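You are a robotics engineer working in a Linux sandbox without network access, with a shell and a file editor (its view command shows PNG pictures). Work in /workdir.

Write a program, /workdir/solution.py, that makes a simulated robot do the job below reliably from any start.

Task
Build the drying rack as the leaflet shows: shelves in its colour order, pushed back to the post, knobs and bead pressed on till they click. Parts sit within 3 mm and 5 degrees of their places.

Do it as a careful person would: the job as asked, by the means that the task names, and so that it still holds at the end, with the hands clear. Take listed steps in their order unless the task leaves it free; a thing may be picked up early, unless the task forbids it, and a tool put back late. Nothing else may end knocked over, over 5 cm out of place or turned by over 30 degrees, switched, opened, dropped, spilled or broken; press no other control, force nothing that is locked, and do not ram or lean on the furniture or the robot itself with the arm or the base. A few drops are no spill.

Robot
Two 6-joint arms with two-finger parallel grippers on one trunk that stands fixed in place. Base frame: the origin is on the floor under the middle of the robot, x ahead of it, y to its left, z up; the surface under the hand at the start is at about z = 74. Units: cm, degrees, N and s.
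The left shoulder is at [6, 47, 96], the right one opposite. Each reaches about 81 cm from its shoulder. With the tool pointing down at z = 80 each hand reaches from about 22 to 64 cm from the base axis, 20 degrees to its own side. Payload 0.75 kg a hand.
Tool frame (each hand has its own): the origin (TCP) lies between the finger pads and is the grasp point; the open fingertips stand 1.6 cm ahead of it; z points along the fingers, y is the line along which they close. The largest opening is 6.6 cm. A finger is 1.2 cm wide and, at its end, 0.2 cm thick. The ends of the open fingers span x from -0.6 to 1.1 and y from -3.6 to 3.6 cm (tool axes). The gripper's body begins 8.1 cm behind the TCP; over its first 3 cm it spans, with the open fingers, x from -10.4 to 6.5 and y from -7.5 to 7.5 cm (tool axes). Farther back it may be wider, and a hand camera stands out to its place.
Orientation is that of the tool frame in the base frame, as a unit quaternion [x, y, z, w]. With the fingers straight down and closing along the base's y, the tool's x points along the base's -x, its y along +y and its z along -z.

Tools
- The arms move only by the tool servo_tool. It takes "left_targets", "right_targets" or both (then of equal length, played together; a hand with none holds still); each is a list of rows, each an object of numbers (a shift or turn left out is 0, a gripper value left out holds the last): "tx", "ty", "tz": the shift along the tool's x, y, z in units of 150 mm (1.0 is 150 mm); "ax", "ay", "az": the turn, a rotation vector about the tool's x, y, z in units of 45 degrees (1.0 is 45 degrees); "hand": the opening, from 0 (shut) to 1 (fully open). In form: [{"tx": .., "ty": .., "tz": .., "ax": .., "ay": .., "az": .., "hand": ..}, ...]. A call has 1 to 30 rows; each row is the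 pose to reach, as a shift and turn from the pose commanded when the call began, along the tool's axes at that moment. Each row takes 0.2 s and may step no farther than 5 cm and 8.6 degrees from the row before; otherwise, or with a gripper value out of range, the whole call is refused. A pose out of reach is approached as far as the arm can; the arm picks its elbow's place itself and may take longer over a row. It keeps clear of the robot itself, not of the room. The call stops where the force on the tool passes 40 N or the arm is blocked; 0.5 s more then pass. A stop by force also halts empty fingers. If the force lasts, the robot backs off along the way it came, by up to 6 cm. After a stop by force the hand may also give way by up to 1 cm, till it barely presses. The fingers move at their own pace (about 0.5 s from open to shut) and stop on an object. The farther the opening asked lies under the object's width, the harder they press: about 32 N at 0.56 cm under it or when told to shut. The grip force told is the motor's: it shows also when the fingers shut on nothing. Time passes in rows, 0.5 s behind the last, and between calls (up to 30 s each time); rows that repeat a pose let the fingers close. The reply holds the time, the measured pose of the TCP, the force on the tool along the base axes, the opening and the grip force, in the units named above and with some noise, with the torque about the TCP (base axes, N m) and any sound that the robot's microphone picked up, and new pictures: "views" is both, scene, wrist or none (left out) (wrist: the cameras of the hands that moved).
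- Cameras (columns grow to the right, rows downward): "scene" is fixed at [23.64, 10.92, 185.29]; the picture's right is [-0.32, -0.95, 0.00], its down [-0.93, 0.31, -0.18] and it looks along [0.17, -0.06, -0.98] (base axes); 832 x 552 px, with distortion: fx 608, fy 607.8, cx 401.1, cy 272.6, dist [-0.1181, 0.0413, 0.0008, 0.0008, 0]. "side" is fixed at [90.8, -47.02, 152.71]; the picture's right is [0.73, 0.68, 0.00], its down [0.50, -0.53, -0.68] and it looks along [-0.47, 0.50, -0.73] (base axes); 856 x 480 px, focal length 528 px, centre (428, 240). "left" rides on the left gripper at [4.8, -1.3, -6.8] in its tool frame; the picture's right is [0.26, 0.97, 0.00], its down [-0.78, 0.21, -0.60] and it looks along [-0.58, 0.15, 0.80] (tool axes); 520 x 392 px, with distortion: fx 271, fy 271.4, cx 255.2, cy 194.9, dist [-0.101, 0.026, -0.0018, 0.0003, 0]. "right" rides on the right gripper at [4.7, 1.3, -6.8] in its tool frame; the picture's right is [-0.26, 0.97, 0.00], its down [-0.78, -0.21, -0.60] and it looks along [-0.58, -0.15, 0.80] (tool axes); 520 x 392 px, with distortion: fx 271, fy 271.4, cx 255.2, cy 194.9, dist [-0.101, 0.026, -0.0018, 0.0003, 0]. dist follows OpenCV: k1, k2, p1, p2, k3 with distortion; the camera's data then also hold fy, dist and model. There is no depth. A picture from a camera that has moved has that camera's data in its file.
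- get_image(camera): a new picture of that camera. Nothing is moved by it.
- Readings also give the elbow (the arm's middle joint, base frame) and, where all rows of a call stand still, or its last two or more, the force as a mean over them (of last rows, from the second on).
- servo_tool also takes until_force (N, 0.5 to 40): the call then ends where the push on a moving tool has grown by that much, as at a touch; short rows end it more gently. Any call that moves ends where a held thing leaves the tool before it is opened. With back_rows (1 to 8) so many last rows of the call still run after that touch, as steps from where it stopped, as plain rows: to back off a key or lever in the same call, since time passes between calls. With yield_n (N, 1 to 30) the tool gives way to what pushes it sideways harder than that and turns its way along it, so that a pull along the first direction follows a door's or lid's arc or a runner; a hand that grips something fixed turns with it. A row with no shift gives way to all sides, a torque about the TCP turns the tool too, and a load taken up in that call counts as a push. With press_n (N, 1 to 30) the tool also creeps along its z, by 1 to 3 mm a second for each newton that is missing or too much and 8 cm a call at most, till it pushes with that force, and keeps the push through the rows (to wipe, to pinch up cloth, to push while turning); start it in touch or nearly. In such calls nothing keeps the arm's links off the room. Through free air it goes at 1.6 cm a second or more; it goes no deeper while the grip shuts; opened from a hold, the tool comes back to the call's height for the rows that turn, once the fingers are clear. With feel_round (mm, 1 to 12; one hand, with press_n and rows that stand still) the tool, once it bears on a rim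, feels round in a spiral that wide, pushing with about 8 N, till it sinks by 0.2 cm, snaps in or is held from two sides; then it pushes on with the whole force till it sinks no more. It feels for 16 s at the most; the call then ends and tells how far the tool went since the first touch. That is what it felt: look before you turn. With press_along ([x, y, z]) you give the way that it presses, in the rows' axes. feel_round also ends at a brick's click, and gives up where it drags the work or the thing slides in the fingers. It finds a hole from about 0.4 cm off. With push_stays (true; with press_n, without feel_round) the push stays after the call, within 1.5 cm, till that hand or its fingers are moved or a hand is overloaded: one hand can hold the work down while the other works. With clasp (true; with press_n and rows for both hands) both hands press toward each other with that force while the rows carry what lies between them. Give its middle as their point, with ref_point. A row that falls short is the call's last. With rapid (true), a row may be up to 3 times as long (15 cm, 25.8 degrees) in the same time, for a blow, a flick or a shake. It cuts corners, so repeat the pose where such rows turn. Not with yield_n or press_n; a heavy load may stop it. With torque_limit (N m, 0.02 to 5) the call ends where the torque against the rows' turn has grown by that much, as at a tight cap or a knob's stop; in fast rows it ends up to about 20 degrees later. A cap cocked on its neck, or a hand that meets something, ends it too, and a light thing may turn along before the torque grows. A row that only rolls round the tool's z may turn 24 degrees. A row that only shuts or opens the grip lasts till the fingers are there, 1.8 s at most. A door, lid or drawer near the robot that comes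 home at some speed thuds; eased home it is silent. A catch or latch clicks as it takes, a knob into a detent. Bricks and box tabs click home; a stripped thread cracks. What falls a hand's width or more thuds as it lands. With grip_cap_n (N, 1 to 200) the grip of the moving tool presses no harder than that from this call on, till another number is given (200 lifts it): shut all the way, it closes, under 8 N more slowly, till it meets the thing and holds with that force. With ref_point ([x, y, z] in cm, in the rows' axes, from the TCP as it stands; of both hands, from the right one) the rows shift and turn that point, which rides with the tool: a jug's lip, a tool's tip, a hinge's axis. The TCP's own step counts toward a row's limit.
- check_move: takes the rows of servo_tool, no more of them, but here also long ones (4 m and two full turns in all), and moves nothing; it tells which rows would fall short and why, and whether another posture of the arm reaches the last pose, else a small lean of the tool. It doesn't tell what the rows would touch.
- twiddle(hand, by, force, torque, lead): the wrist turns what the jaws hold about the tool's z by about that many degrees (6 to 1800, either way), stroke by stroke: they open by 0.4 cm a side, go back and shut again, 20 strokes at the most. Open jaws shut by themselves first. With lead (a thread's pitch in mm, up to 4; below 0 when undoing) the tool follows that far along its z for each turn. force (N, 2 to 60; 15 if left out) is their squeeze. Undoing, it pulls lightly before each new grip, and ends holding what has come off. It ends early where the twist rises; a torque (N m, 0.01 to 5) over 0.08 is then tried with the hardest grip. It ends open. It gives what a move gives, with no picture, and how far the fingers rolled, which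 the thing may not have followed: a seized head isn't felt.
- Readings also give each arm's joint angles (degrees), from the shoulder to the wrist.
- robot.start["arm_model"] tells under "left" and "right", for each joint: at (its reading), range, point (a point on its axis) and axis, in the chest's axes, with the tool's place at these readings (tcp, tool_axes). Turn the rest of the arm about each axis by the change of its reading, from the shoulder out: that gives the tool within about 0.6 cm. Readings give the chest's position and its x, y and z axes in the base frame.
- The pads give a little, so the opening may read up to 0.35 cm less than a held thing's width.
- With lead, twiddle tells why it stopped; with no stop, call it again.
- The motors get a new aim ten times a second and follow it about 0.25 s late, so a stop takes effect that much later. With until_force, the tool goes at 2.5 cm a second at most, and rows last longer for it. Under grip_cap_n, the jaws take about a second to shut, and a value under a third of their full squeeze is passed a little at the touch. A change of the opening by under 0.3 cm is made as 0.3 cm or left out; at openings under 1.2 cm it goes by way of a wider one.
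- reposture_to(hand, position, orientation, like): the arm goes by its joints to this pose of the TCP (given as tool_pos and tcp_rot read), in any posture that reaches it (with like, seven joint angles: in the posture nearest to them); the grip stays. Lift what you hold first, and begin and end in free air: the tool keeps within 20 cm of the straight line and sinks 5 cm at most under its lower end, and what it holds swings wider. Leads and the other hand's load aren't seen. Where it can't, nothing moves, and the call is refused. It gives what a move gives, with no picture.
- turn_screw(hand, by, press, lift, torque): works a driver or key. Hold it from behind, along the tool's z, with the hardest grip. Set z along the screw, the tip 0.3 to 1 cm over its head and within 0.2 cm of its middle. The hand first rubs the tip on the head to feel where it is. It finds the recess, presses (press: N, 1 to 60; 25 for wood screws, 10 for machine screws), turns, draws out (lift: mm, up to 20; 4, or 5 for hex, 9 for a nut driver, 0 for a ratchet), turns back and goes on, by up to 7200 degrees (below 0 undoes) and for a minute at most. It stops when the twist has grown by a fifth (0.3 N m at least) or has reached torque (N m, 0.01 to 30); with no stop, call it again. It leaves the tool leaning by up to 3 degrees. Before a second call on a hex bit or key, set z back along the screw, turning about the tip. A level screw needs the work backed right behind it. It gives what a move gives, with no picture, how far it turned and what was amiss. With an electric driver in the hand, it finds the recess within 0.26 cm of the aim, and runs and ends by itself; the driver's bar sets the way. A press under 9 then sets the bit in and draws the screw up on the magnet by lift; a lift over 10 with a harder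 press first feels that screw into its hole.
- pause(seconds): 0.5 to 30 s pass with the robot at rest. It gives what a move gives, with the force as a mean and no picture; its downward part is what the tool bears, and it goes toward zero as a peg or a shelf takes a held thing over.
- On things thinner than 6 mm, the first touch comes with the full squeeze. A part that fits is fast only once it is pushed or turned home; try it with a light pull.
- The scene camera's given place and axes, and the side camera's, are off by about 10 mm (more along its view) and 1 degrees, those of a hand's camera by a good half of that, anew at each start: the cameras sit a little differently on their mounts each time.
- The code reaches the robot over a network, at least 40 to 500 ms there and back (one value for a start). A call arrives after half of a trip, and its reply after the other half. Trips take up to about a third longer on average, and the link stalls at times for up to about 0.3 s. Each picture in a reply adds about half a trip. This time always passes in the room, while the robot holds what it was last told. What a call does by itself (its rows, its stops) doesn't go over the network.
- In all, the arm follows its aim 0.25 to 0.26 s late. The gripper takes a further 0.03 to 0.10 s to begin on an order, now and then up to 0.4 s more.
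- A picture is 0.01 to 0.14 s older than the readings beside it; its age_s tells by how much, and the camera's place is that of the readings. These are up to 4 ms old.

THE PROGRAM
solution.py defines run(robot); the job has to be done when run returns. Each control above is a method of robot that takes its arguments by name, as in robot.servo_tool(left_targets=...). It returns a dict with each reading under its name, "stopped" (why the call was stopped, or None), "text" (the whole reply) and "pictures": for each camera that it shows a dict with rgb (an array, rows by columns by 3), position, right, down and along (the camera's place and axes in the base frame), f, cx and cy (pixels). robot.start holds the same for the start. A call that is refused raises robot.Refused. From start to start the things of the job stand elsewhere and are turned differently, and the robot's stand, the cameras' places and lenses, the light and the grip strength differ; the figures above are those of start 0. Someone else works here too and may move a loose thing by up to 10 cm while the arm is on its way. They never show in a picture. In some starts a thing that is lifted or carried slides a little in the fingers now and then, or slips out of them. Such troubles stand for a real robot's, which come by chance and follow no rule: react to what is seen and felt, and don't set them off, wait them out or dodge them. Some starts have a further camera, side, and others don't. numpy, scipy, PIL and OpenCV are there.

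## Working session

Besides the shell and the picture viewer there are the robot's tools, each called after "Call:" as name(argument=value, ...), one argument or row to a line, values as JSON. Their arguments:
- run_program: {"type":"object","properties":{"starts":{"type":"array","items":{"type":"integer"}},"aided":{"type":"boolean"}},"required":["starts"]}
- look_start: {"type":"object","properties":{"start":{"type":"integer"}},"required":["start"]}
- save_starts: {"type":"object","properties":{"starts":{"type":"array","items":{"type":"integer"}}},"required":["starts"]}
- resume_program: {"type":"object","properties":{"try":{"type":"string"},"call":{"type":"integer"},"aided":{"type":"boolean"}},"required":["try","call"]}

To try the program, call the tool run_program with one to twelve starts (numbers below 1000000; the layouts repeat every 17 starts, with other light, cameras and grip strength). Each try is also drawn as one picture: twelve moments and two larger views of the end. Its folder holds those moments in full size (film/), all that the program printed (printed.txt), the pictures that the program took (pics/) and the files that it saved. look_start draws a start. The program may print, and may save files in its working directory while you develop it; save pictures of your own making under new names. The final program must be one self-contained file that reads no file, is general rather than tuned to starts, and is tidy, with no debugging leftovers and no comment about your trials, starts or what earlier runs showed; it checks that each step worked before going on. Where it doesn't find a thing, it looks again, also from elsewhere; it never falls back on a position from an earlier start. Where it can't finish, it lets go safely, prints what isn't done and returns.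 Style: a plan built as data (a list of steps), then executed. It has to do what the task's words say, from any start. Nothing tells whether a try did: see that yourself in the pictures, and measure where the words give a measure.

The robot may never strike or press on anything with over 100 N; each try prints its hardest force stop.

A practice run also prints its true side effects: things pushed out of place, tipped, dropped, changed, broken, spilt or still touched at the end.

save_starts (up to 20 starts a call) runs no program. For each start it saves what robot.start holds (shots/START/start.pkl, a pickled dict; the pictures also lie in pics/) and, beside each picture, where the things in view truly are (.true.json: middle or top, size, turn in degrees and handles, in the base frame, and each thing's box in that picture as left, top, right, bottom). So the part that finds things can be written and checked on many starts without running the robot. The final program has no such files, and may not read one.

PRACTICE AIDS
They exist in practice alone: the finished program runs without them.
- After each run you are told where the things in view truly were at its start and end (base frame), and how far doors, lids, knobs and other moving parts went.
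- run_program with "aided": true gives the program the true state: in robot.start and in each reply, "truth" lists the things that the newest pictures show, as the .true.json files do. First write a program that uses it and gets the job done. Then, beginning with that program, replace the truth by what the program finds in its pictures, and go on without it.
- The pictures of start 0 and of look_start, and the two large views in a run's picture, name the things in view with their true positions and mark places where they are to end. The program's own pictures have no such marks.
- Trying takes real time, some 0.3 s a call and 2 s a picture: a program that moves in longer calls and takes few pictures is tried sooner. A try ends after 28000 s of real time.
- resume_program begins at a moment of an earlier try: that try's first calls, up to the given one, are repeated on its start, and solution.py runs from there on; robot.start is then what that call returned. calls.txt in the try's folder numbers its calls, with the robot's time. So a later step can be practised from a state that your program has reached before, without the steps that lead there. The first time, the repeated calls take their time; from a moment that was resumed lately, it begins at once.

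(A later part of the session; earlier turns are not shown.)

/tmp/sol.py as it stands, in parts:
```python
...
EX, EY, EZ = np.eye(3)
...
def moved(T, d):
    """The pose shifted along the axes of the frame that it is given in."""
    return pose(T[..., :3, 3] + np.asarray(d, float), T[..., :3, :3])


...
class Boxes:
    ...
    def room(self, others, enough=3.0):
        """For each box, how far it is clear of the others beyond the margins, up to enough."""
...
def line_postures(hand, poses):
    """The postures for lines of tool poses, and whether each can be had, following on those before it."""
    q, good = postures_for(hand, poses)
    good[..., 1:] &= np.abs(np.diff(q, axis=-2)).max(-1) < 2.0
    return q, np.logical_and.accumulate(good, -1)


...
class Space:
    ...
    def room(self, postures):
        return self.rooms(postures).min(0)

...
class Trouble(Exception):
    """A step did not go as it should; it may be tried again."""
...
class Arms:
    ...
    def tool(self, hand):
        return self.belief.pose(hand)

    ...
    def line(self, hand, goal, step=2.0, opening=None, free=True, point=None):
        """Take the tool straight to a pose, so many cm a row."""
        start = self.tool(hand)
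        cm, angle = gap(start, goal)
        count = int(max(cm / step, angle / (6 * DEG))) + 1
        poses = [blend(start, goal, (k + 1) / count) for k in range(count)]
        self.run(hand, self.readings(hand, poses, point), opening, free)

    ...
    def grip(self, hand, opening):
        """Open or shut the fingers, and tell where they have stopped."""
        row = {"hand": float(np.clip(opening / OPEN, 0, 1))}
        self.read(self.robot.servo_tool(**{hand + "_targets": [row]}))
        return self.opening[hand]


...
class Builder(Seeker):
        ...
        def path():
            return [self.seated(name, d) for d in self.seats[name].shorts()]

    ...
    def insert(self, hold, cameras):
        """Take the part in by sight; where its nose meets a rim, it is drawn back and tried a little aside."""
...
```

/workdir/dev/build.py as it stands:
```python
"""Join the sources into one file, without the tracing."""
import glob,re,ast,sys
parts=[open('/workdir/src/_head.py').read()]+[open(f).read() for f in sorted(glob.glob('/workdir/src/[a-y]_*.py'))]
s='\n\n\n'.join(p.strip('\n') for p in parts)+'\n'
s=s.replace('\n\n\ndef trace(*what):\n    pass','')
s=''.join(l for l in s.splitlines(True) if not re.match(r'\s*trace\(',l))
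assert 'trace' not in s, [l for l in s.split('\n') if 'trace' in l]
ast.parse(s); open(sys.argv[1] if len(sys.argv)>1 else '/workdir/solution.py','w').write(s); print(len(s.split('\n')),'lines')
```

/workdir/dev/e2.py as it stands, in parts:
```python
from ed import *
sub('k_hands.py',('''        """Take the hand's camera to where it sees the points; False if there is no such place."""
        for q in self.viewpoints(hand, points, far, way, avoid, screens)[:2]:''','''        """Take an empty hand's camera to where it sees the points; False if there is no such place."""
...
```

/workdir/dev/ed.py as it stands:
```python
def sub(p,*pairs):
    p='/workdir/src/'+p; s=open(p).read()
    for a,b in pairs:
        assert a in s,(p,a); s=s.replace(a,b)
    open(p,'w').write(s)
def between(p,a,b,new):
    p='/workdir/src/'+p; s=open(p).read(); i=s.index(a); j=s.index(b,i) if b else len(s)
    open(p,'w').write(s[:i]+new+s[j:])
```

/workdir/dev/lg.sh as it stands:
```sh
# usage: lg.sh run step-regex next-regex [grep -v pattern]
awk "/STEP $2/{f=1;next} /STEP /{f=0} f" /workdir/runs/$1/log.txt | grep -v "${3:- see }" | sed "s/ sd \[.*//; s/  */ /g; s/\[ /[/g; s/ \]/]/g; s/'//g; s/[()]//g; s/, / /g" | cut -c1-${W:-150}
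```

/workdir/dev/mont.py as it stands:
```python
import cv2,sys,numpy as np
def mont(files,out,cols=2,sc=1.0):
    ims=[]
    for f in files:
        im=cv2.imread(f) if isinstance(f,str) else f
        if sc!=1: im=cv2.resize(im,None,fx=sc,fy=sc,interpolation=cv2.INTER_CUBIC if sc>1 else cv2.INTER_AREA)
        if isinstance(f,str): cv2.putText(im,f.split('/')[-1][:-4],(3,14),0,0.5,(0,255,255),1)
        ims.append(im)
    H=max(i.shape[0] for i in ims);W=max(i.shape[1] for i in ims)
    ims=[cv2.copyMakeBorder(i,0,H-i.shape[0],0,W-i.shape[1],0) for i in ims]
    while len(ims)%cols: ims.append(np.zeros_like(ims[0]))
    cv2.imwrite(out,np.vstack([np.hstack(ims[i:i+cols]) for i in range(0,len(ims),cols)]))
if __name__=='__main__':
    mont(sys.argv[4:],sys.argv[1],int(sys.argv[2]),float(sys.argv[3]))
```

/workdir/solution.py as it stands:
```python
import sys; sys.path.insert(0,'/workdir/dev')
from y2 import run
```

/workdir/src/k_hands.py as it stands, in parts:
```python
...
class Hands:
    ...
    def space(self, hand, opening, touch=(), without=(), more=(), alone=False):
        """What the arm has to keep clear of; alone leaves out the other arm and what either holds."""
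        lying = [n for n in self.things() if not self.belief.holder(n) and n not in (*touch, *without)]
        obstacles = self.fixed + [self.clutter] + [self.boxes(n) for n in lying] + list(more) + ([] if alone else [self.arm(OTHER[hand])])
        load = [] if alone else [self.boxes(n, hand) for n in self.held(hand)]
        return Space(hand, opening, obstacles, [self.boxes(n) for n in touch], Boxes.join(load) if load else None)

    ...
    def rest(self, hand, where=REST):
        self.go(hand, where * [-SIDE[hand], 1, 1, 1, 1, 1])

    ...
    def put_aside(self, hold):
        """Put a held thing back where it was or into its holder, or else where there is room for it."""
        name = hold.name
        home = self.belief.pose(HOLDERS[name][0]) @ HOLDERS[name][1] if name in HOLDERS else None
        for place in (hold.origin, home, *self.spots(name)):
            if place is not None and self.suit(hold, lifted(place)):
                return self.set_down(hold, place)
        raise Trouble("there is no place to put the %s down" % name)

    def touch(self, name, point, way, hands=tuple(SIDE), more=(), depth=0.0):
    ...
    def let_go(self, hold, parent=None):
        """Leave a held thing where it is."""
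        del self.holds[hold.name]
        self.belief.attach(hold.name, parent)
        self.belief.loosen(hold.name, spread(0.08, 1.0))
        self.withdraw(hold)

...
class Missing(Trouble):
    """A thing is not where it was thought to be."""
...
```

```bash
cd /workdir && grep -H "stopped in\|left the\|slip\|thud" runs/0[23]*/log.txt | cut -c1-220 | head -40; ls runs | wc -l
```

```text
runs/021_start6/log.txt:  18   64.4    ! servo_tool stopped in row 1 (right hand): the force on the tool passed its limit at 40 N (the readings are from after the stop); the commanded pose is now the measured one {}
runs/021_start6/log.txt: 504  679.3    ! servo_tool None {'heard': 'thud'}
runs/021_start9/log.txt:  20   66.0    ! servo_tool stopped in row 1 (right hand): the force on the tool passed its limit at 40 N (the readings are from after the stop); the commanded pose is now the measured one {}
runs/027_start9/log.txt: 536  759.0    ! servo_tool stopped in row 4 (left hand): the force on the tool passed its limit at 42 N (the readings are from after the stop); the commanded pose is now the measured one {}
runs/027_start9/log.txt: 536  759.0 TROUBLE the move was stopped: stopped in row 4 (left hand): the force on the tool passed its limit at 42 N (the readings are from after the stop); the commanded pose is now the measure
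runs/027_start9/log.txt:lib.Trouble: the move was stopped: stopped in row 4 (left hand): the force on the tool passed its limit at 42 N (the readings are from after the stop); the commanded pose is now the measured one
runs/033_start51/log.txt: 335  496.4    ! servo_tool None {'heard': 'thud'}
runs/034_start69/log.txt: 508  826.9    ! servo_tool None {'heard': 'thud'}
runs/034_start71/log.txt: 362  606.4    ! servo_tool None {'heard': 'thud'}
runs/034_start78/log.txt: 405  760.9    ! servo_tool stopped in row 6 (left hand): the held thing left the tool; the commanded pose is now the measured one {}
runs/034_start78/log.txt: 405  760.9 TROUBLE the move was hindered: stopped in row 6 (left hand): the held thing left the tool; the commanded pose is now the measured one
runs/034_start78/log.txt: 461  867.9    ! servo_tool None {'heard': 'thud'}
runs/035_start73/log.txt: 497  716.9    ! servo_tool stopped in row 8 (right hand): the arm was blocked; the commanded pose is now the measured one {}
72
```

```bash
cd /workdir && grep -n -B14 -A28 "held thing left" runs/034_start78/log.txt | head -60 | sed "s/  */ /g" | cut -c1-170; for r in 034_start69 034_start71 034_start78; do grep -B6 -A3 thud runs/$r/log.txt | sed "s/  */ /g" | cut -c1-150; echo; done
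```

```text
614- 386 722.6 see scene base sup 0.49 n 485 far 135 sur 3 [ 0.12 0.05 0.12 0.13 -0.34 -0.09]
615- 386 722.6 see scene left board sup 0.82 n 211 far 155 sur 2 [-0.09 0.03 0.03 -0.07 0.56 -0.15]
616- 386 722.6 see scene right board sup 0.85 n 249 far 142 sur 2 [-0.03 0.08 0.03 -0.17 -0.1 -0.11]
617- 386 722.6 see scene green shelf sup 0.89 n 544 far 142 sur 1 [ 0.01 0.08 0.03 -0.03 -0.08 -0.06]
618- 386 722.6 see scene yellow shelf sup 0.76 n 407 far 156 sur 1 [-0.03 -0.01 0.05 0.05 -0.07 -0.04]
619- 386 722.6 see scene red shelf sup 0.88 n 523 far 142 sur 2 [-0.01 0.08 0.01 0.07 -0.12 -0.08]
620- 388 725.5 spot scene base [0.09, 0.07] [45.11 -0.43 75.55] 
621- 388 725.5 see scene base sup 0.50 n 488 far 135 sur 1 [0.03 0.11 0.07 0.06 0.02 0.06]
622- 391 737.3 see left blue shelf sup 0.72 n 815 far 11 sur 12 [-0.01 -0.04 -0.01 -0.06 -0.12 -0.07]
623- 397 746.5 see left blue shelf sup 0.75 n 702 far 14 sur 0 [-0.01 -0.06 0.05 0.04 -0.17 0.08]
624- 397 746.5 note choice blue shelf left cost 0.4 grip 30 stops 2
625- 399 749.1 see left blue shelf sup 0.79 n 711 far 14 sur 1 [ 0.01 -0.05 -0. 0.22 -0.08 -0.01]
626- 402 755.0 miss take [ 0.07 0.13 -0. ]
627- 404 758.1 note grip blue shelf 3.30 for 3.38, force 33.2
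628: 405 760.9 ! servo_tool stopped in row 6 (left hand): the held thing left the tool; the commanded pose is now the measured one {}
629: 405 760.9 TROUBLE the move was hindered: stopped in row 6 (left hand): the held thing left the tool; the commanded pose is now the measured one
630- 412 772.0 see scene base sup 0.54 n 514 far 136 sur 0 [-0. -0.03 0.12 0.13 0.01 -0. ]
631- 412 772.0 see scene left board sup 0.80 n 244 far 154 sur 0 [-0.08 0.02 0.02 -0.11 0.36 -0.16]
632- 412 772.0 see scene right board sup 0.87 n 249 far 142 sur 0 [-0.03 0.06 0.04 -0.13 -0.09 -0.05]
633- 412 772.0 see scene blue shelf sup 0.72 n 428 far 146 sur 54 [ 0.79 0.98 -0.19 -2.66 -0.46 -0.92]
634- 412 772.0 see scene green shelf sup 0.89 n 542 far 142 sur 0 [ 0.01 0.04 0.04 -0.02 -0.06 -0.03]
635- 412 772.0 see scene yellow shelf sup 0.76 n 407 far 156 sur 1 [-0. 0.01 0.03 0.05 -0.12 -0.15]
636- 412 772.0 see scene red shelf sup 0.88 n 536 far 142 sur 1 [-0. 0.04 0.02 0.07 -0.07 -0.04]
637- 414 774.9 spot scene blue shelf [0.58, 0.45, 0.28] [36.5 17.86 74.19] 
638- 414 774.9 see scene blue shelf sup 0.79 n 424 far 150 sur 2 [ 0.07 0.16 -0.03 -0.01 -0.32 0.06]
639- 414 774.9 note choice blue shelf left cost 1.7 grip 28 stops 2
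640- 416 780.5 see left blue shelf sup 0.82 n 830 far 14 sur 1 [-0.04 -0.09 0. -0.04 -0.69 0.2 ]
641- 419 786.1 miss take [0.11 0.07 0.09]
642- 420 787.3 note grip blue shelf 3.28 for 3.38, force 33.0
643- 422 789.5 see left blue shelf sup 0.74 n 814 far 10 sur 2 [ 0.07 0. -0.03 0.04 -0.62 0.58]
644- 426 803.8 see left blue shelf sup 0.70 n 826 far 10 sur 57 [-0.07 -0.13 0.33 -2.16 -0.78 -0.82]
645- 426 803.8 nose 14.41 [-0.38 0. 8.41] [-2.01 0.85 0.45] [-3.1, 11.3, -1.0] lean 0.00 sd [0.2 0.18 0.15]
646- 426 803.8 TROUBLE the base is not where it was
647- 429 806.8 see left blue shelf sup 0.77 n 794 far 10 sur 0 [ 0. 0. 0.01 -0.28 -0.14 0.06]
648- 431 811.9 see scene base sup 0.50 n 488 far 135 sur 0 [-0. 0. 0.1 0.03 -0.03 -0.07]
649- 431 811.9 see scene left board sup 0.79 n 176 far 156 sur 2 [-0.11 0.02 0. -0.06 0.49 -0.13]
650- 431 811.9 see scene right board sup 0.79 n 248 far 143 sur 0 [-0.02 0.05 0.03 -0.21 -0.13 0.03]
651- 431 811.9 see scene green shelf sup 0.89 n 542 far 142 sur 0 [ 0.01 0.03 0.04 -0.02 -0.05 -0.02]
652- 431 811.9 see scene yellow shelf sup 0.76 n 407 far 156 sur 1 [-0.04 -0.01 0.04 -0.02 -0.02 -0.1 ]
653- 431 811.9 see scene red shelf sup 0.88 n 535 far 142 sur 0 [-0. 0.03 0.02 0.05 -0.06 -0.03]
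654- 433 814.9 spot scene base [0.09, 0.06] [45.09 -0.43 75.55] 
655- 433 814.9 see scene base sup 0.50 n 489 far 135 sur 1 [0.03 0.1 0.06 0.03 0.03 0.06]
656- 436 824.7 see left blue shelf sup 0.78 n 795 far 10 sur 0 [ 0. 0. -0.01 -0.03 -0.11 0.06]
657- 436 824.7 nose 14.46 [-0.1 0. 9.01] [0.56 0.39 0.09] [4.3, -14.4, -0.5] lean 0.00 sd [0.21 0.19 0.15]
 502 815.1 see scene base sup 0.58 n 551 far 132 sur 0 [-0.01 -0. 0.02 -0.11 -0.01 0.02]
 505 824.0 see left blue shelf sup 0.85 n 422 far 8 sur 0 [-0.01 -0.01 0.01 -0.07 0.03 -0.03]
 505 824.0 nose 14.22 [-0.24 -0. 9.15] [0.43 0.15 0.47] [-1.2, 2.2, 1.1] lean 0.00 sd [0.2 0.17 0.15]
 505 824.0 TROUBLE the base is not where it was
 505 824.0 GIVE UP
 507 825.2 see left blue shelf sup 0.85 n 422 far 8 sur 0 [ 0. -0. 0.01 -0.05 0.04 0.02]
 508 826.9 ! servo_tool None {'heard': 'thud'}

 357 597.0 see scene base sup 0.57 n 541 far 139 sur 1 [-0.01 -0.04 0.03 -0.23 0.22 -0.02]
 359 603.2 see left blue shelf sup 0.80 n 655 far 9 sur 0 [ 0. -0. 0.01 0.01 0.02 0.01]
 359 603.2 nose 14.48 [-0.21 -0. 9.14] [-0.3 0.33 0.37] [3.0, -6.4, -2.9] lean 0.00 sd [0.21 0.18 0.14]
 359 603.2 TROUBLE the base is not where it was
 359 603.2 GIVE UP
 361 604.6 see left blue shelf sup 0.80 n 655 far 9 sur 0 [ 0.01 -0. 0. 0.03 0.03 0.04]
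 362 606.4 ! servo_tool None {'heard': 'thud'}

 456 855.8 see scene base sup 0.50 n 487 far 135 sur 1 [ 0.04 0.1 0.05 0.04 -0.03 0.04]
 458 863.8 see left blue shelf sup 0.77 n 791 far 10 sur 0 [ 0. 0. -0.01 -0.04 -0.09 0.06]
 458 863.8 nose 14.48 [-0.11 0. 8.97] [0.4 0.41 0.09] [4.0, -14.3, -0.4] lean 0.00 sd [0.21 0.19 0.15]
 458 863.8 TROUBLE the base is not where it was
 458 863.8 GIVE UP
 460 865.6 see left blue shelf sup 0.77 n 794 far 10 sur 0 [ 0. 0. -0.01 -0.03 -0.1 0.07]
 461 867.9 ! servo_tool None {'heard': 'thud'}
```

```bash
cd /workdir/dev && python - <<'EOF'
from ed import *
sub('k_hands.py',
('''        raise Trouble("there is no place to put the %s down" % name)
''','''        self.rest(hold.hand)
        poses = moved(self.arms.tool(hold.hand), -np.outer(np.arange(0, 30, 0.3), EZ))
        postures, good = line_postures(hold.hand, poses)
        clear = np.logical_and.accumulate(good & (self.space(hold.hand, hold.grip.width).room(postures) > 0))
        self.arms.line(hold.hand, poses[max(clear.sum() - 1, 0)], 0.8, free=False)
        self.let_go(hold)
        raise Missing(name, "was put down as it hung")
'''))
EOF
cd .. && python dev/build.py /tmp/sol.py && python -c "
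import sys; sys.path.insert(0,'/tmp'); import sol; print(len(sol.PLAN))" && printf "import sys; sys.path.insert(0,'/workdir/dev')\nfrom x5 import run\n" > solution.py
```

```text
2992 lines
19
```

Call:
run_program(
  starts=[55,57,58,59],
)

```text
start 55: the program ran to its end; ended at 1477 s after 836 calls; force stops 0; side effects: none; picture: runs/036_start55/film.png
truly, at the start (base frame, cm): rack base middle [40.5, 7.5, 75.0], turned 22.0 degrees; side panel middle [49.0, 48.1, 85.4], turned -90.0 degrees; side panel middle [49.0, -34.1, 85.4], turned 90.0 degrees; stop post middle [45.5, 24.5, 82.1], turned -90.0 degrees; yoke middle [51.8, -20.0, 76.0], turned -90.0 degrees; handle rod middle [52.1, 32.9, 76.1], turned 0.0 degrees; slatted shelf middle [32.2, 28.7, 75.5], turned -90.0 degrees; slatted shelf middle [34.0, -40.3, 75.4], turned -23.0 degrees; slatted shelf middle [29.5, 52.5, 75.5], turned 176.0 degrees; slatted shelf middle [28.5, -13.2, 75.5], turned -4.0 degrees; end bead middle [45.1, -10.5, 75.7], turned -180.0 degrees; shelf knob middle [63.3, 38.9, 74.9], turned 38.0 degrees; shelf knob middle [37.7, -19.1, 75.5], turned 104.0 degrees; shelf knob middle [68.9, 32.5, 74.9], turned 83.0 degrees; shelf knob middle [31.0, -28.2, 75.5], turned 166.0 degrees; rack board middle [39.0, -22.0, 75.1], turned -90.0 degrees
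truly, at the end (base frame, cm): rack base middle [45.6, 5.1, 75.0], turned -73.0 degrees; side panel middle [43.2, 10.3, 85.1], turned -73.0 degrees; side panel middle [46.6, -0.5, 85.1], turned 107.0 degrees; stop post middle [51.1, 6.8, 81.7], turned -149.0 degrees; yoke middle [44.9, 4.9, 91.5], turned 107.0 degrees; handle rod middle [44.8, 5.2, 94.1], turned 17.0 degrees; slatted shelf middle [42.8, 4.3, 78.1], turned -74.0 degrees; slatted shelf middle [42.8, 4.2, 81.6], turned -72.0 degrees; slatted shelf middle [42.7, 4.2, 85.1], turned -73.0 degrees; slatted shelf middle [42.9, 4.3, 88.6], turned -73.0 degrees; end bead middle [47.2, -2.6, 94.1], turned -163.0 degrees; shelf knob middle [36.5, 2.4, 79.0], turned 43.0 degrees; shelf knob middle [36.6, 2.2, 82.5], turned -119.0 degrees; shelf knob middle [36.4, 2.3, 86.0], turned 81.0 degrees; shelf knob middle [36.7, 2.3, 89.5], turned -22.0 degrees; rack board middle [39.0, -22.0, 75.1], turned -90.0 degrees
fit the yoke: out of the right arm's reach
slide shelf 2 in: the base is not where it was

start 57: the program ran to its end; ended at 1535 s after 723 calls; force stops 0; side effects: none; picture: runs/036_start57/film.png
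truly, at the start (base frame, cm): rack base middle [49.4, -9.5, 75.0], turned 179.0 degrees; side panel middle [54.0, 33.1, 85.4], turned -90.0 degrees; side panel middle [54.0, -49.1, 85.4], turned 90.0 degrees; stop post middle [50.5, 9.5, 82.1], turned -90.0 degrees; yoke middle [56.8, -35.0, 76.0], turned -90.0 degrees; handle rod middle [57.1, 17.9, 76.1], turned 0.0 degrees; slatted shelf middle [34.4, 12.5, 75.5], turned -171.0 degrees; slatted shelf middle [39.9, -53.1, 75.5], turned 176.0 degrees; slatted shelf middle [37.0, 34.0, 75.5], turned -166.0 degrees; slatted shelf middle [37.2, -29.7, 75.5], turned -90.0 degrees; end bead middle [50.1, -25.5, 75.7], turned -180.0 degrees; shelf knob middle [53.1, 21.9, 75.5], turned -84.0 degrees; shelf knob middle [34.6, -17.9, 74.9], turned 59.0 degrees; shelf knob middle [61.6, 18.5, 75.2], turned -117.0 degrees; shelf knob middle [48.4, -37.0, 75.5], turned 33.0 degrees; rack board middle [44.0, -37.0, 75.1], turned -90.0 degrees
truly, at the end (base frame, cm): rack base middle [46.0, -8.5, 75.0], turned -119.0 degrees; side panel middle [48.1, -3.1, 85.1], turned -119.0 degrees; side panel middle [49.7, -36.0, 76.9], turned 28.0 degrees; stop post middle [50.5, 9.5, 82.1], turned -90.0 degrees; yoke middle [56.8, -35.0, 76.3], turned -91.0 degrees; handle rod middle [57.1, 17.9, 76.1], turned 0.0 degrees; slatted shelf middle [34.4, 12.6, 75.5], turned -171.0 degrees; slatted shelf middle [39.9, -53.1, 75.5], turned 176.0 degrees; slatted shelf middle [37.0, 34.0, 75.5], turned -166.0 degrees; slatted shelf middle [36.7, -29.5, 75.5], turned -91.0 degrees; end bead middle [50.2, -23.9, 75.7], turned 179.0 degrees; shelf knob middle [53.1, 21.9, 75.5], turned -84.0 degrees; shelf knob middle [34.6, -17.9, 74.9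], turned 59.0 degrees; shelf knob middle [61.6, 18.5, 75.2], turned -117.0 degrees
fit the left panel: the left panel does not go in
fit the right panel: the right panel does not go in
fit the right panel: the right panel does not go in
fit the right panel: the right panel is not where it was
fit the right panel: the right panel cannot be found
fit the right panel: the right panel cannot be found
fit the right panel: the right panel cannot be found
fit the right panel: the right panel cannot be found
fit the right panel: the right panel cannot be found
failed fit the right panel

start 58: the program ran to its end; ended at 570 s after 292 calls; force stops 0; side effects: none; picture: runs/036_start58/film.png
truly, at the start (base frame, cm): rack base middle [54.6, -2.6, 75.0], turned -92.0 degrees; side panel middle [54.6, 39.6, 85.4], turned -88.0 degrees; side panel middle [54.0, -44.1, 85.4], turned 90.0 degrees; stop post middle [52.0, 15.9, 82.1], turned -88.0 degrees; yoke middle [56.8, -30.0, 76.0], turned -90.0 degrees; handle rod middle [58.3, 24.5, 76.1], turned 2.0 degrees; slatted shelf middle [35.2, 14.3, 75.5], turned -3.0 degrees; slatted shelf middle [38.8, -42.9, 75.5], turned -157.0 degrees; slatted shelf middle [38.6, 34.7, 75.5], turned 148.0 degrees; slatted shelf middle [37.2, -24.7, 75.5], turned -90.0 degrees; end bead middle [50.1, -20.5, 75.7], turned -180.0 degrees; shelf knob middle [52.6, 27.7, 75.5], turned -98.0 degrees; shelf knob middle [50.3, -16.0, 75.2], turned -6.0 degrees; shelf knob middle [58.6, 36.1, 75.5], turned -66.0 degrees; shelf knob middle [50.0, -36.0, 75.5], turned 90.0 degrees; rack board middle [45.1, 27.1, 75.1], turned -88.0 degrees
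truly, at the end (base frame, cm): rack base middle [47.6, 0.6, 75.0], turned -86.0 degrees; side panel middle [46.4, 6.2, 85.1], turned -86.0 degrees; side panel middle [47.2, -5.1, 85.1], turned 94.0 degrees; stop post middle [46.0, 10.0, 74.6], turned 94.0 degrees; yoke middle [56.8, -30.0, 76.0], turned -90.0 degrees; handle rod middle [58.3, 24.5, 76.1], turned 2.0 degrees; slatted shelf middle [35.2, 14.3, 75.5], turned -3.0 degrees; slatted shelf middle [38.8, -42.9, 75.5], turned -157.0 degrees; slatted shelf middle [38.6, 34.7, 75.5], turned 148.0 degrees; slatted shelf middle [37.2, -24.7, 75.5], turned -90.0 degrees; end bead middle [50.1, -20.5, 75.7], turned -180.0 degrees; shelf knob middle [52.6, 27.7, 75.5], turned -98.0 degrees; shelf knob middle [50.3, -16.0, 75.2], turned -6.0 degrees; shelf knob middle [58.6, 36.1, 75.5], turned -66.0 degrees; shelf knob middle [50.0, -36.0, 75.5], turned 90.0 degrees
fit the post: the post does not go in
fit the post: the post is not where it was
fit the post: the post cannot be taken to its place as it lies
fit the post: the post cannot be taken to its place as it lies
fit the post: the post cannot be taken to its place as it lies
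fit the post: the post cannot be taken to its place as it lies
fit the post: the post cannot be taken to its place as it lies
fit the post: the post cannot be taken to its place as it lies
failed fit the post

start 59: the program ran to its end; ended at 1013 s after 508 calls; force stops 0; side effects: none; picture: runs/036_start59/film.png
truly, at the start (base frame, cm): rack base middle [47.0, 5.0, 75.0], turned 7.0 degrees; side panel middle [49.0, 48.1, 85.4], turned -90.0 degrees; side panel middle [49.0, -34.1, 85.4], turned 90.0 degrees; stop post middle [45.5, 24.5, 82.1], turned -90.0 degrees; yoke middle [51.8, -20.0, 76.0], turned -90.0 degrees; handle rod middle [52.1, 32.9, 76.1], turned 0.0 degrees; slatted shelf middle [32.2, 28.7, 75.5], turned -90.0 degrees; slatted shelf middle [32.2, -29.3, 75.5], turned -90.0 degrees; slatted shelf middle [32.2, 43.3, 75.5], turned -90.0 degrees; slatted shelf middle [32.2, -14.7, 75.5], turned -90.0 degrees; end bead middle [45.1, -10.5, 75.7], turned -180.0 degrees; shelf knob middle [56.4, 37.0, 75.2], turned 108.0 degrees; shelf knob middle [45.0, -18.0, 75.5], turned 90.0 degrees; shelf knob middle [71.3, 35.4, 74.9], turned -176.0 degrees; shelf knob middle [43.5, -21.9, 75.5], turned 147.0 degrees; rack board middle [39.0, -22.0, 75.1], turned -90.0 degrees
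truly, at the end (base frame, cm): rack base middle [45.1, 5.9, 75.0], turned -81.0 degrees; side panel middle [43.5, 11.4, 85.1], turned -82.0 degrees; side panel middle [45.2, 0.2, 85.1], turned 99.0 degrees; stop post middle [51.0, 6.8, 81.7], turned 88.0 degrees; yoke middle [44.4, 5.8, 91.5], turned -82.0 degrees; handle rod middle [44.3, 6.1, 94.1], turned 9.0 degrees; slatted shelf middle [42.3, 5.4, 78.4], turned -81.0 degrees; slatted shelf middle [29.1, 1.8, 76.8], turned 0.0 degrees; slatted shelf middle [32.2, 43.3, 75.5], turned -90.0 degrees; slatted shelf middle [32.2, -14.7, 75.5], turned -90.0 degrees; end bead middle [45.6, -2.1, 94.1], turned -171.0 degrees; shelf knob middle [35.8, 4.4, 78.8], turned 149.0 degrees; shelf knob middle [45.0, -18.0, 75.5], turned 90.0 degrees; shelf knob middle [71.3, 35.4, 74.9], turned -176.0 degrees; shelf knob middle [43.5, -21.9, 75.5], turned 147.0 degrees; rack board middle [39.0, -22.0, 75.1], turned -90.0 degrees
slide shelf 2 in: the green shelf is not where it was
slide shelf 2 in: the green shelf is not where it was
slide shelf 2 in: the green shelf is not where it was
slide shelf 2 in: the green shelf is not where it was
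slide shelf 2 in: the green shelf is not where it was
slide shelf 2 in: the green shelf is not where it was
slide shelf 2 in: the green shelf is not where it was
slide shelf 2 in: the green shelf is not where it was
failed slide shelf 2 in
```

```bash
cd /workdir; python dev/summ.py runs/036_* | cut -c1-1500
```

```text
036_start55 survey@0 25s; leaflet@9 0s; base@10 77s gr2; LP@39 105s pe3 w5; RP@98 62s pe2 w2; post@132 46s; yoke@158 152s gr3 T:out of the right arm's reach; rod@242 115s pe2 w1 po1; bead@321 140s pe2 w1 po5 N10 snap; blueS@406 98s gr2; blueK@464 115s po2 N12 snap; greenS@527 90s T:the base is not where it was; greenK@580 56s N6 snap; yellowS@613 82s; yellowK@659 91s pe2 w2 N14 snap; redS@712 71s; redK@753 115s po2 N10 snap; check@820 9s; end@834 0s
036_start57 survey@0 29s; leaflet@9 0s; base@10 80s gr2; LP@41 537s pe30 w33 po1 T:the left panel does not go in; RP@322 870s pe30 w31 T:the right panel does not go in,T:the right panel does not go in,T:the right panel is not where it was,T:the right panel cannot be found,T:the right panel cannot be found,T:the right panel cannot be found,T:the right panel cannot be found,T:the right panel cannot be found
036_start58 survey@0 27s; leaflet@9 0s; base@10 58s; LP@28 67s w2; RP@68 67s pe2 w1; post@107 339s pe15 w15 T:the post does not go in,T:the post is not where it was,T:the post cannot be taken to its place as it lies,T:the post cannot be taken to its place as it lies,T:the post cannot be taken to its place as it lies,T:the post cannot be taken to its place as it lies,T:the post cannot be taken to its place as it lies,T:the post cannot be taken to its place as it lies
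036_start59 survey@0 26s; leaflet@9 0s; base@10 77s gr2; LP@39 66s pe2 w1; RP@75 49s; post@101 55s; yoke@127 82s w2; rod@171 133s pe3 w2 po1; bead@252 103s po2 N16 snap; blueS@309 124s gr2; blueK@373 111s pe2 w1 po1 N10 snap; greenS@431 170s pop,T:the green shelf is not where it was,T:the green shelf is not where it was,T:the green shelf is not where it was,T:the green shelf is not where it was,T:the green shelf is not where it was,T:the green shelf is not where it was,T:the green shelf is not where it was,T:the green shelf is not where it was
```

View /workdir/runs/036_start55/film.png

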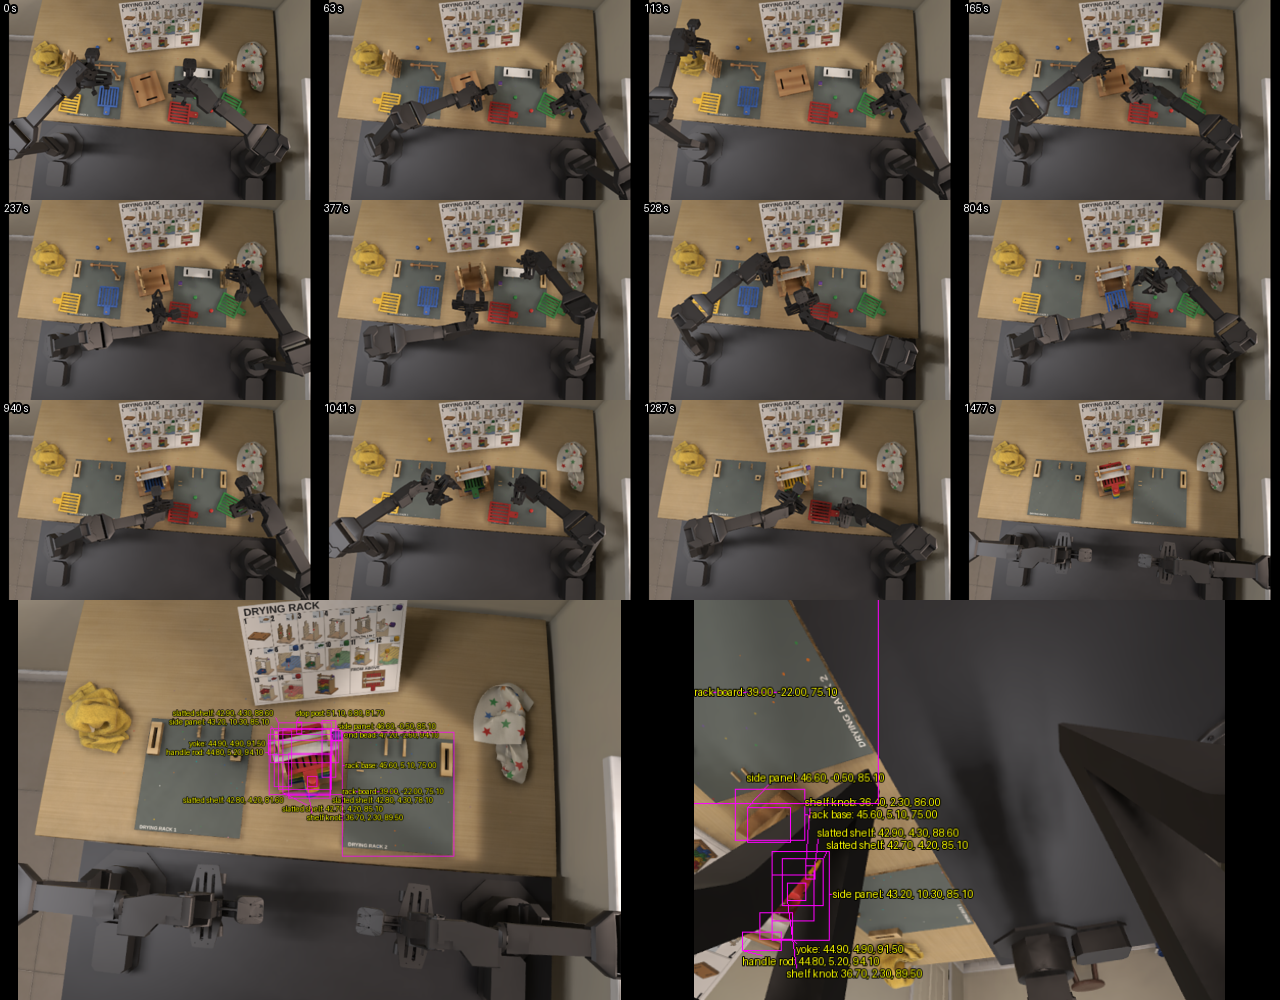

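```bash
cd /workdir && W=130 bash dev/lg.sh 036_start55 "check" | head -20; W=130 bash dev/lg.sh 036_start57 "left panel" | head -90
```

```text
 826 1460.6 seat rod [-0.21 -0.02 0.03 -1.14 3.05 0.45]
 828 1460.6 seat blue shelf [0.03 -0.02 0.03 0.12 -0.13 -0.77]
 830 1460.6 seat green shelf [-0.03 0.04 -0. 0.25 0.46 1.61]
 832 1460.6 seat yellow shelf [0.04 -0.1 -0.05 -0.25 0.03 -0.08]
 834 1460.6 seat red shelf [-0. 0.14 -0.01 -0.05 -0.21 0.43]
 41 114.5 note site [46.5 -9. -2.13]
 41 114.5 note choice left panel left cost 1.3 grip 19 stops 2
 48 126.3 miss take [-0.16 0.04 0.03]
 49 127.6 note grip left panel 0.87 for 0.86 force 33.1
 57 144.5 nose 3.49 [-0.2 -0.44 0.] [-0.69 0.9 -0.24] [-6.6 10.0 -2.2] lean 0.00
 57 144.5 note peck left panel 1.6 [0. 0.] mouth [0.03 0.03 -0.]
 60 149.2 nose 1.89 [-0.72 -0.02 0.] [-0.34 0.79 0.26] [1.3 -2.0 2.2] lean 0.00
 63 154.5 nose 1.83 [0.57 -0.35 -0.] [-1.46 -0.24 -0.23] [1.7 -1.7 1.3] lean 0.00
 66 159.6 nose 1.85 [-0.08 -0.13 0.] [-0.33 -1.57 -0.68] [2.3 -3.7 1.3] lean 0.00
 67 163.5 nose 1.74 [0.25 0.11 -0.] [0.29 -0.37 0.1] [0.9 -1.7 4.9] lean 0.00
 68 167.9 note wiggled
 70 167.9 nose 1.79 [0.16 -0.18 0.] [-0.28 -0.45 -0.45] [2.6 -5.4 6.7] lean 0.00
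 70 167.9 note peck left panel 1.6 [0. 0.] mouth [0.01 0.03 0.]
 73 173.0 nose 2.45 [-0.06 -0.04 0.] [-0.05 0.05 0.15] [1.9 -1.8 1.3] lean 0.00
 74 176.9 nose 1.82 [0.07 0.41 -0.] [0.7 -0.11 0.22] [3.2 -4.7 7.1] lean 0.00
 75 179.5 nose 1.76 [0.06 0.76 -0.] [1.38 -0.1 0.01] [5.4 -8.7 10.7] lean 0.00
 76 183.9 note wiggled
 78 183.9 nose 1.79 [-0.18 -0.27 0.] [-1.18 -0.11 0.12] [-6.5 10.8 -2.2] lean 0.00
 78 183.9 note peck left panel 1.6 [0. 0.] mouth [0.01 0.03 0.]
 81 189.0 nose 1.76 [-0.06 -0.33 0.] [-0.87 0.04 -0.18] [1.6 -5.5 4.4] lean 0.00
 84 194.2 nose 1.78 [0.08 -0.28 0.] [-1.02 0.06 -0.29] [5.0 -8.9 6.4] lean 0.00
 87 199.3 nose 1.78 [0.04 -0.42 0.] [-1.29 0.08 -0.1] [3.0 -5.9 3.6] lean 0.00
 88 203.7 nose 1.81 [0.19 0.52 -0.] [0.99 0.17 -0.46] [3.6 -7.6 9.2] lean 0.00
 89 206.3 nose 1.79 [0.13 0.42 -0.] [0.76 0.06 -0.36] [1.9 -4.2 5.8] lean 0.00
 90 210.8 note wiggled
 92 210.8 nose 1.82 [0.05 0.09 -0.] [-0.1 -0.29 0.23] [-1.6 2.3 1.2] lean 0.00
 92 210.8 note peck left panel 1.6 [0.1 0.] mouth [0.01 0.04 0.01]
 95 216.0 nose 1.81 [0.07 -0.84 0.] [-2.45 0.16 -0.06] [4.5 -8.8 5.6] lean 0.00
 98 221.4 nose 2.14 [-0.09 -0.24 0.] [-0.57 -0.15 0.17] [1.1 -2.8 1.0] lean 0.00
 99 225.8 nose 1.77 [-0.19 0.33 -0.] [0.76 0.06 0.08] [2.6 -5.4 7.0] lean 0.00
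 100 230.2 note wiggled
 102 230.2 nose 1.77 [0.01 -0.24 0.] [-0.33 -0.25 0.22] [-5.0 8.5 -0.8] lean 0.00
 102 230.2 note peck left panel 1.6 [-0.05 0.09] mouth [0.01 0.03 0.01]
 105 235.4 nose 2.14 [-0.16 0.06 -0.] [0.01 0.05 0.18] [2.2 -3.5 1.8] lean 0.00
 106 239.2 nose 1.78 [-0.07 0.32 -0.] [0.66 -0.11 0.12] [2.3 -3.3 4.1] lean 0.00
 107 243.7 note wiggled
 109 243.7 nose 1.79 [0.05 -0.15 0.] [-0.34 -0.14 -0.41] [-1.5 2.6 0.0] lean 0.00
 109 243.7 note peck left panel 1.6 [-0.05 -0.09] mouth [0.01 0.03 0.]
 112 248.8 nose 2.59 [0.06 -0.07 0.] [-0.07 0.08 0.16] [1.5 -2.1 2.0] lean 0.00
 113 252.7 nose 1.72 [0.12 0.19 -0.] [0.33 -0.09 0.25] [-0.1 -0.4 3.6] lean 0.00
 114 257.0 note wiggled
 116 257.0 nose 1.71 [0.26 0.04 -0.] [0.29 0.07 0.21] [-5.0 6.2 1.9] lean 0.00
 116 257.0 note peck left panel 1.6 [0.05 0.09] mouth [0.01 0.03 0.]
 119 262.2 nose 2.15 [-0.12 -0.12 0.] [-0.18 -0.16 0.17] [2.3 -4.1 1.1] lean 0.00
 120 266.1 nose 1.80 [-0.06 0.16 -0.] [0.48 -0.27 0.14] [1.5 -1.9 3.5] lean 0.00
 121 268.2 nose 1.80 [-0.05 0.18 -0.] [0.5 -0.17 -0.09] [0.7 -3.5 4.5] lean 0.00
 122 272.6 note wiggled
 124 272.6 nose 1.76 [-0.24 -0.24 0.] [-0.67 -0.2 -0.31] [-4.6 8.1 -1.0] lean 0.00
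 124 272.6 note peck left panel 1.6 [-0.1 0.] mouth [0.01 0.03 0.]
 127 277.9 nose 2.18 [0.09 0. -0.] [-0.01 -0.22 -0.07] [2.0 -3.4 1.8] lean 0.00
 128 281.9 nose 1.80 [-0.04 0.33 -0.] [0.67 -0.05 0.22] [0.5 -1.5 3.9] lean 0.00
 129 286.3 note wiggled
 131 286.3 nose 1.85 [-0.12 0.11 -0.] [0.02 0.02 -0.58] [-6.0 8.1 -0.5] lean 0.00
 131 286.3 note peck left panel 1.6 [0.05 -0.09] mouth [0.01 0.03 0.]
 134 291.5 nose 2.04 [0.02 -0.17 0.] [-0.15 0.09 -0.06] [0.0 -2.1 0.4] lean 0.00
 135 295.4 nose 1.76 [0.11 0.13 -0.] [0.41 -0.14 0.1] [0.5 -2.5 3.7] lean 0.00
 136 299.7 note wiggled
 138 299.7 nose 1.97 [0.18 0.06 -0.] [0.12 -0.27 -0.] [-0.2 -0.7 0.5] lean 0.00
 138 299.7 note peck left panel 1.6 [0.18 0.] mouth [0.01 0.03 0.]
 141 304.6 nose 2.22 [-0.08 -0.41 0.] [-0.29 0.04 0.21] [-3.0 2.9 -0.5] lean 0.00
 142 308.6 nose 1.80 [0.03 0.04 -0.] [0.52 -0.22 -0.2] [0.5 -2.9 3.8] lean 0.00
 143 310.7 nose 1.78 [0.02 -0.03 0.] [0.35 -0.16 -0.14] [-1.2 -0.5 3.6] lean 0.00
 144 315.1 note wiggled
 146 315.1 nose 1.77 [-0.28 -0.37 0.] [-0.68 -0.11 -0.26] [-4.0 5.0 0.0] lean 0.00
 146 315.1 note peck left panel 1.6 [-0.09 0.16] mouth [0.01 0.03 0.01]
 149 320.2 nose 2.63 [-0.18 0.29 -0.] [0.26 -0.19 -0.06] [0.4 -2.2 1.6] lean 0.00
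 150 324.9 nose 1.79 [-0.3 0.53 -0.] [0.84 0.1 0.06] [3.3 -4.4 6.3] lean 0.00
 151 329.2 note wiggled
 153 329.2 nose 1.87 [-0.04 0.21 -0.] [0.1 -0.29 -0.16] [-4.4 6.3 -0.6] lean 0.00
 153 329.2 note peck left panel 1.6 [-0.09 -0.16] mouth [0.01 0.03 0.01]
 156 334.4 nose 2.03 [0.04 -0.06 0.] [-0.23 0.09 -0.02] [-2.6 3.2 -0.5] lean 0.00
 157 338.6 nose 1.71 [0.22 0.24 -0.] [0.48 -0.33 0.05] [-1.0 -2.3 3.6] lean 0.00
 158 343.0 note wiggled
 160 343.0 nose 1.74 [0.32 -0.09 0.] [-0.17 -0.06 -0.22] [-6.6 8.9 -0.9] lean 0.00
 160 343.0 note peck left panel 1.6 [0.09 0.16] mouth [0.01 0.03 0.]
 163 348.3 nose 2.41 [-0.1 -0.07 0.] [0.09 -0.18 0.06] [0.5 -1.5 1.7] lean 0.00
 164 352.1 nose 1.80 [-0.11 0.09 -0.] [0.26 -0.21 0.24] [0.3 -2.0 3.4] lean 0.00
 165 356.5 note wiggled
 167 356.5 nose 1.81 [-0.18 0.1 -0.] [0.42 0.11 0.04] [-4.2 4.3 1.5] lean 0.00
 167 356.5 note peck left panel 1.6 [-0.18 0.] mouth [0.01 0.03 0.01]
 170 361.7 nose 2.39 [0.06 0.12 -0.] [0.21 -0.23 -0.01] [1.0 -2.7 2.1] lean 0.00
 171 365.5 nose 1.73 [0.17 0.42 -0.] [0.8 -0.4 0.09] [-0.1 -0.7 5.3] lean 0.00
 172 369.9 note wiggled
 174 369.9 nose 1.91 [0.31 0.53 -0.] [0.69 -0.77 -1.05] [-0.2 -1.6 1.3] lean 0.00
 174 369.9 note peck left panel 1.6 [0.09 -0.16] mouth [0.01 0.03 0.01]
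 177 374.7 nose 1.82 [0.1 -0.35 0.] [-0.41 0.05 0.02] [1.5 -4.1 1.3] lean 0.00
 178 378.7 nose 1.73 [0.21 0.2 -0.] [0.73 -0.08 -0.02] [2.3 -4.5 5.4] lean 0.00
 179 383.0 note wiggled
 181 383.0 nose 1.87 [0.08 -0.04 0.] [0.13 -0.13 -0.13] [-4.4 6.2 0.0] lean 0.00
 181 383.0 TROUBLE the left panel does not go in
```

```bash
cd /workdir && W=130 bash dev/lg.sh 036_start57 "left panel" XXX | sed -n 1,60p; python dev/mont.py v/m.jpg 2 0.75 runs/036_start57/ov/072_left.jpg runs/036_start57/ov/073_right.jpg runs/036_start57/ov/077_left.jpg runs/036_start57/ov/078_right.jpg
```

```text
 41 114.5 note site [46.5 -9. -2.13]
 41 114.5 note choice left panel left cost 1.3 grip 19 stops 2
 43 118.0 see left left panel sup 0.64 n 367 far 14 sur 1 [-0.16 -0.12 -0.39 0.44 -0.3 0.1]
 48 126.3 miss take [-0.16 0.04 0.03]
 49 127.6 note grip left panel 0.87 for 0.86 force 33.1
 51 129.8 see left left panel sup 0.70 n 322 far 12 sur 1 [-0.07 0.06 -0.11 -0.07 0.11 -0.32]
 53 132.1 see left left panel sup 0.71 n 322 far 12 sur 0 [-0.02 0.02 -0.14 0.2 0.03 -0.08]
 56 144.5 see left left panel sup 0.71 n 320 far 12 sur 1 [0.03 0.05 -0.12 -0.17 -0.09 0.13]
 57 144.5 see right base sup 0.68 n 230 far 20 sur 13 [0.02 -0.57 -0.14 1. -0.06 -0.26]
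 57 144.5 see right left panel sup 0.70 n 736 far 18 sur 1 [0.04 -0.19 -0. 0.13 0.31 -0.]
 57 144.5 see right mouth sup 0.94 n 53 far 22 sur 1 [-0.01 -0.04 -0.01 0.12 0.05 0.1]
 57 144.5 see right nose sup 0.76 n 159 far 20 sur 0 [0. -0. -0.05 0.12 0.11 0.07]
 57 144.5 nose 3.49 [-0.2 -0.44 0.] [-0.69 0.9 -0.24] [-6.6 10.0 -2.2] lean 0.00
 57 144.5 note peck left panel 1.6 [0. 0.] mouth [0.03 0.03 -0.]
 59 149.2 see left left panel sup 0.71 n 320 far 12 sur 3 [0.08 0.04 -0.3 0.26 0.17 0.24]
 60 149.2 see right base sup 0.66 n 204 far 19 sur 1 [0.01 0. -0.03 0.12 -0.07 0.08]
 60 149.2 see right left panel sup 0.70 n 803 far 19 sur 1 [-0.03 -0.01 0.02 -0.21 -0.23 -0.12]
 60 149.2 see right nose sup 0.80 n 152 far 21 sur 1 [-0.02 -0.01 0.03 -0.01 -0.18 0.02]
 60 149.2 nose 1.89 [-0.72 -0.02 0.] [-0.34 0.79 0.26] [1.3 -2.0 2.2] lean 0.00
 62 154.5 see left left panel sup 0.70 n 325 far 12 sur 1 [0.02 0.11 -0.12 -0.28 -0.04 0.1]
 63 154.5 see right base sup 0.65 n 155 far 18 sur 42 [-0.01 0. 0.35 -0.17 -0.39 -0.72]
 63 154.5 see right left panel sup 0.70 n 805 far 18 sur 1 [0.01 0.05 -0.03 -0.1 0. 0.08]
 63 154.5 see right nose sup 0.83 n 153 far 21 sur 1 [-0.01 -0.03 0.04 0.01 -0.15 0.07]
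 63 154.5 nose 1.83 [0.57 -0.35 -0.] [-1.46 -0.24 -0.23] [1.7 -1.7 1.3] lean 0.00
 65 159.6 see left left panel sup 0.72 n 322 far 12 sur 1 [-0.02 0.05 -0.21 0.16 0.12 -0.1]
 66 159.6 see right base sup 0.68 n 163 far 19 sur 14 [0.12 -0.18 -0.04 -1.17 -0.91 0.26]
 66 159.6 see right left panel sup 0.70 n 801 far 19 sur 1 [0.01 -0.02 -0.05 -0.05 0.13 -0.01]
 66 159.6 see right nose sup 0.81 n 149 far 21 sur 1 [0. -0.02 -0.02 0.1 -0.03 0.12]
 66 159.6 nose 1.85 [-0.08 -0.13 0.] [-0.33 -1.57 -0.68] [2.3 -3.7 1.3] lean 0.00
 67 163.5 nose 1.74 [0.25 0.11 -0.] [0.29 -0.37 0.1] [0.9 -1.7 4.9] lean 0.00
 68 167.9 note wiggled
 69 167.9 see left left panel sup 0.72 n 319 far 11 sur 1 [0.04 0.05 -0.28 0.39 0.31 0.07]
 70 167.9 see right base sup 0.71 n 158 far 19 sur 4 [0.06 -0.09 0.01 -0.48 -0.42 0.16]
 70 167.9 see right left panel sup 0.72 n 805 far 18 sur 3 [0.07 0.13 -0.06 -0.23 0.3 0.33]
 70 167.9 see right nose sup 0.85 n 152 far 21 sur 0 [0.01 0. 0. 0.05 -0.02 0.08]
 70 167.9 nose 1.79 [0.16 -0.18 0.] [-0.28 -0.45 -0.45] [2.6 -5.4 6.7] lean 0.00
 70 167.9 note peck left panel 1.6 [0. 0.] mouth [0.01 0.03 0.]
 72 173.0 see left left panel sup 0.72 n 318 far 11 sur 1 [0. 0.08 -0.14 -0.05 0.07 0.03]
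 73 173.0 see right base sup 0.68 n 201 far 20 sur 1 [0.02 -0.03 -0.02 0.16 0.02 0.08]
 73 173.0 see right left panel sup 0.70 n 785 far 18 sur 1 [0.01 0.04 -0.05 -0.14 0.2 0.1]
 73 173.0 see right nose sup 0.79 n 150 far 21 sur 0 [0.01 0.01 -0.04 0.09 0.08 0.03]
 73 173.0 nose 2.45 [-0.06 -0.04 0.] [-0.05 0.05 0.15] [1.9 -1.8 1.3] lean 0.00
 74 176.9 nose 1.82 [0.07 0.41 -0.] [0.7 -0.11 0.22] [3.2 -4.7 7.1] lean 0.00
 75 179.5 nose 1.76 [0.06 0.76 -0.] [1.38 -0.1 0.01] [5.4 -8.7 10.7] lean 0.00
 76 183.9 note wiggled
 77 183.9 see left left panel sup 0.72 n 312 far 11 sur 17 [0.19 0.08 -0.4 0.74 0.27 0.63]
 78 183.9 see right base sup 0.70 n 163 far 19 sur 2 [0.03 -0.03 0.04 -0.33 -0.33 0.08]
 78 183.9 see right left panel sup 0.70 n 800 far 19 sur 17 [0.14 0.32 -0.09 -0.34 0.4 1.02]
 78 183.9 see right nose sup 0.81 n 150 far 21 sur 2 [0.02 0.04 -0. 0.07 -0.05 0.17]
 78 183.9 nose 1.79 [-0.18 -0.27 0.] [-1.18 -0.11 0.12] [-6.5 10.8 -2.2] lean 0.00
 78 183.9 note peck left panel 1.6 [0. 0.] mouth [0.01 0.03 0.]
 80 189.0 see left left panel sup 0.72 n 311 far 11 sur 1 [0.04 0.08 -0.17 0.15 0.07 0.15]
 81 189.0 see right base sup 0.70 n 160 far 19 sur 1 [0.02 -0.04 0.04 -0.21 -0.24 0.05]
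 81 189.0 see right left panel sup 0.71 n 802 far 18 sur 1 [0.04 0.06 -0.07 -0.13 0.21 0.24]
 81 189.0 see right nose sup 0.84 n 151 far 21 sur 0 [0.01 0.01 -0.02 0.1 0.01 0.1]
 81 189.0 nose 1.76 [-0.06 -0.33 0.] [-0.87 0.04 -0.18] [1.6 -5.5 4.4] lean 0.00
 83 194.2 see left left panel sup 0.68 n 309 far 11 sur 5 [0.06 0.1 -0.25 0.41 -0.03 0.3]
 84 194.2 see right base sup 0.69 n 162 far 19 sur 1 [0.03 -0.04 0.05 -0.19 -0.25 0.01]
 84 194.2 see right left panel sup 0.69 n 805 far 18 sur 27 [0.24 0.35 -0.17 -0.33 0.78 1.29]
 84 194.2 see right nose sup 0.81 n 150 far 21 sur 25 [0.22 0.28 -0.08 0.06 0.5 1.06]
```

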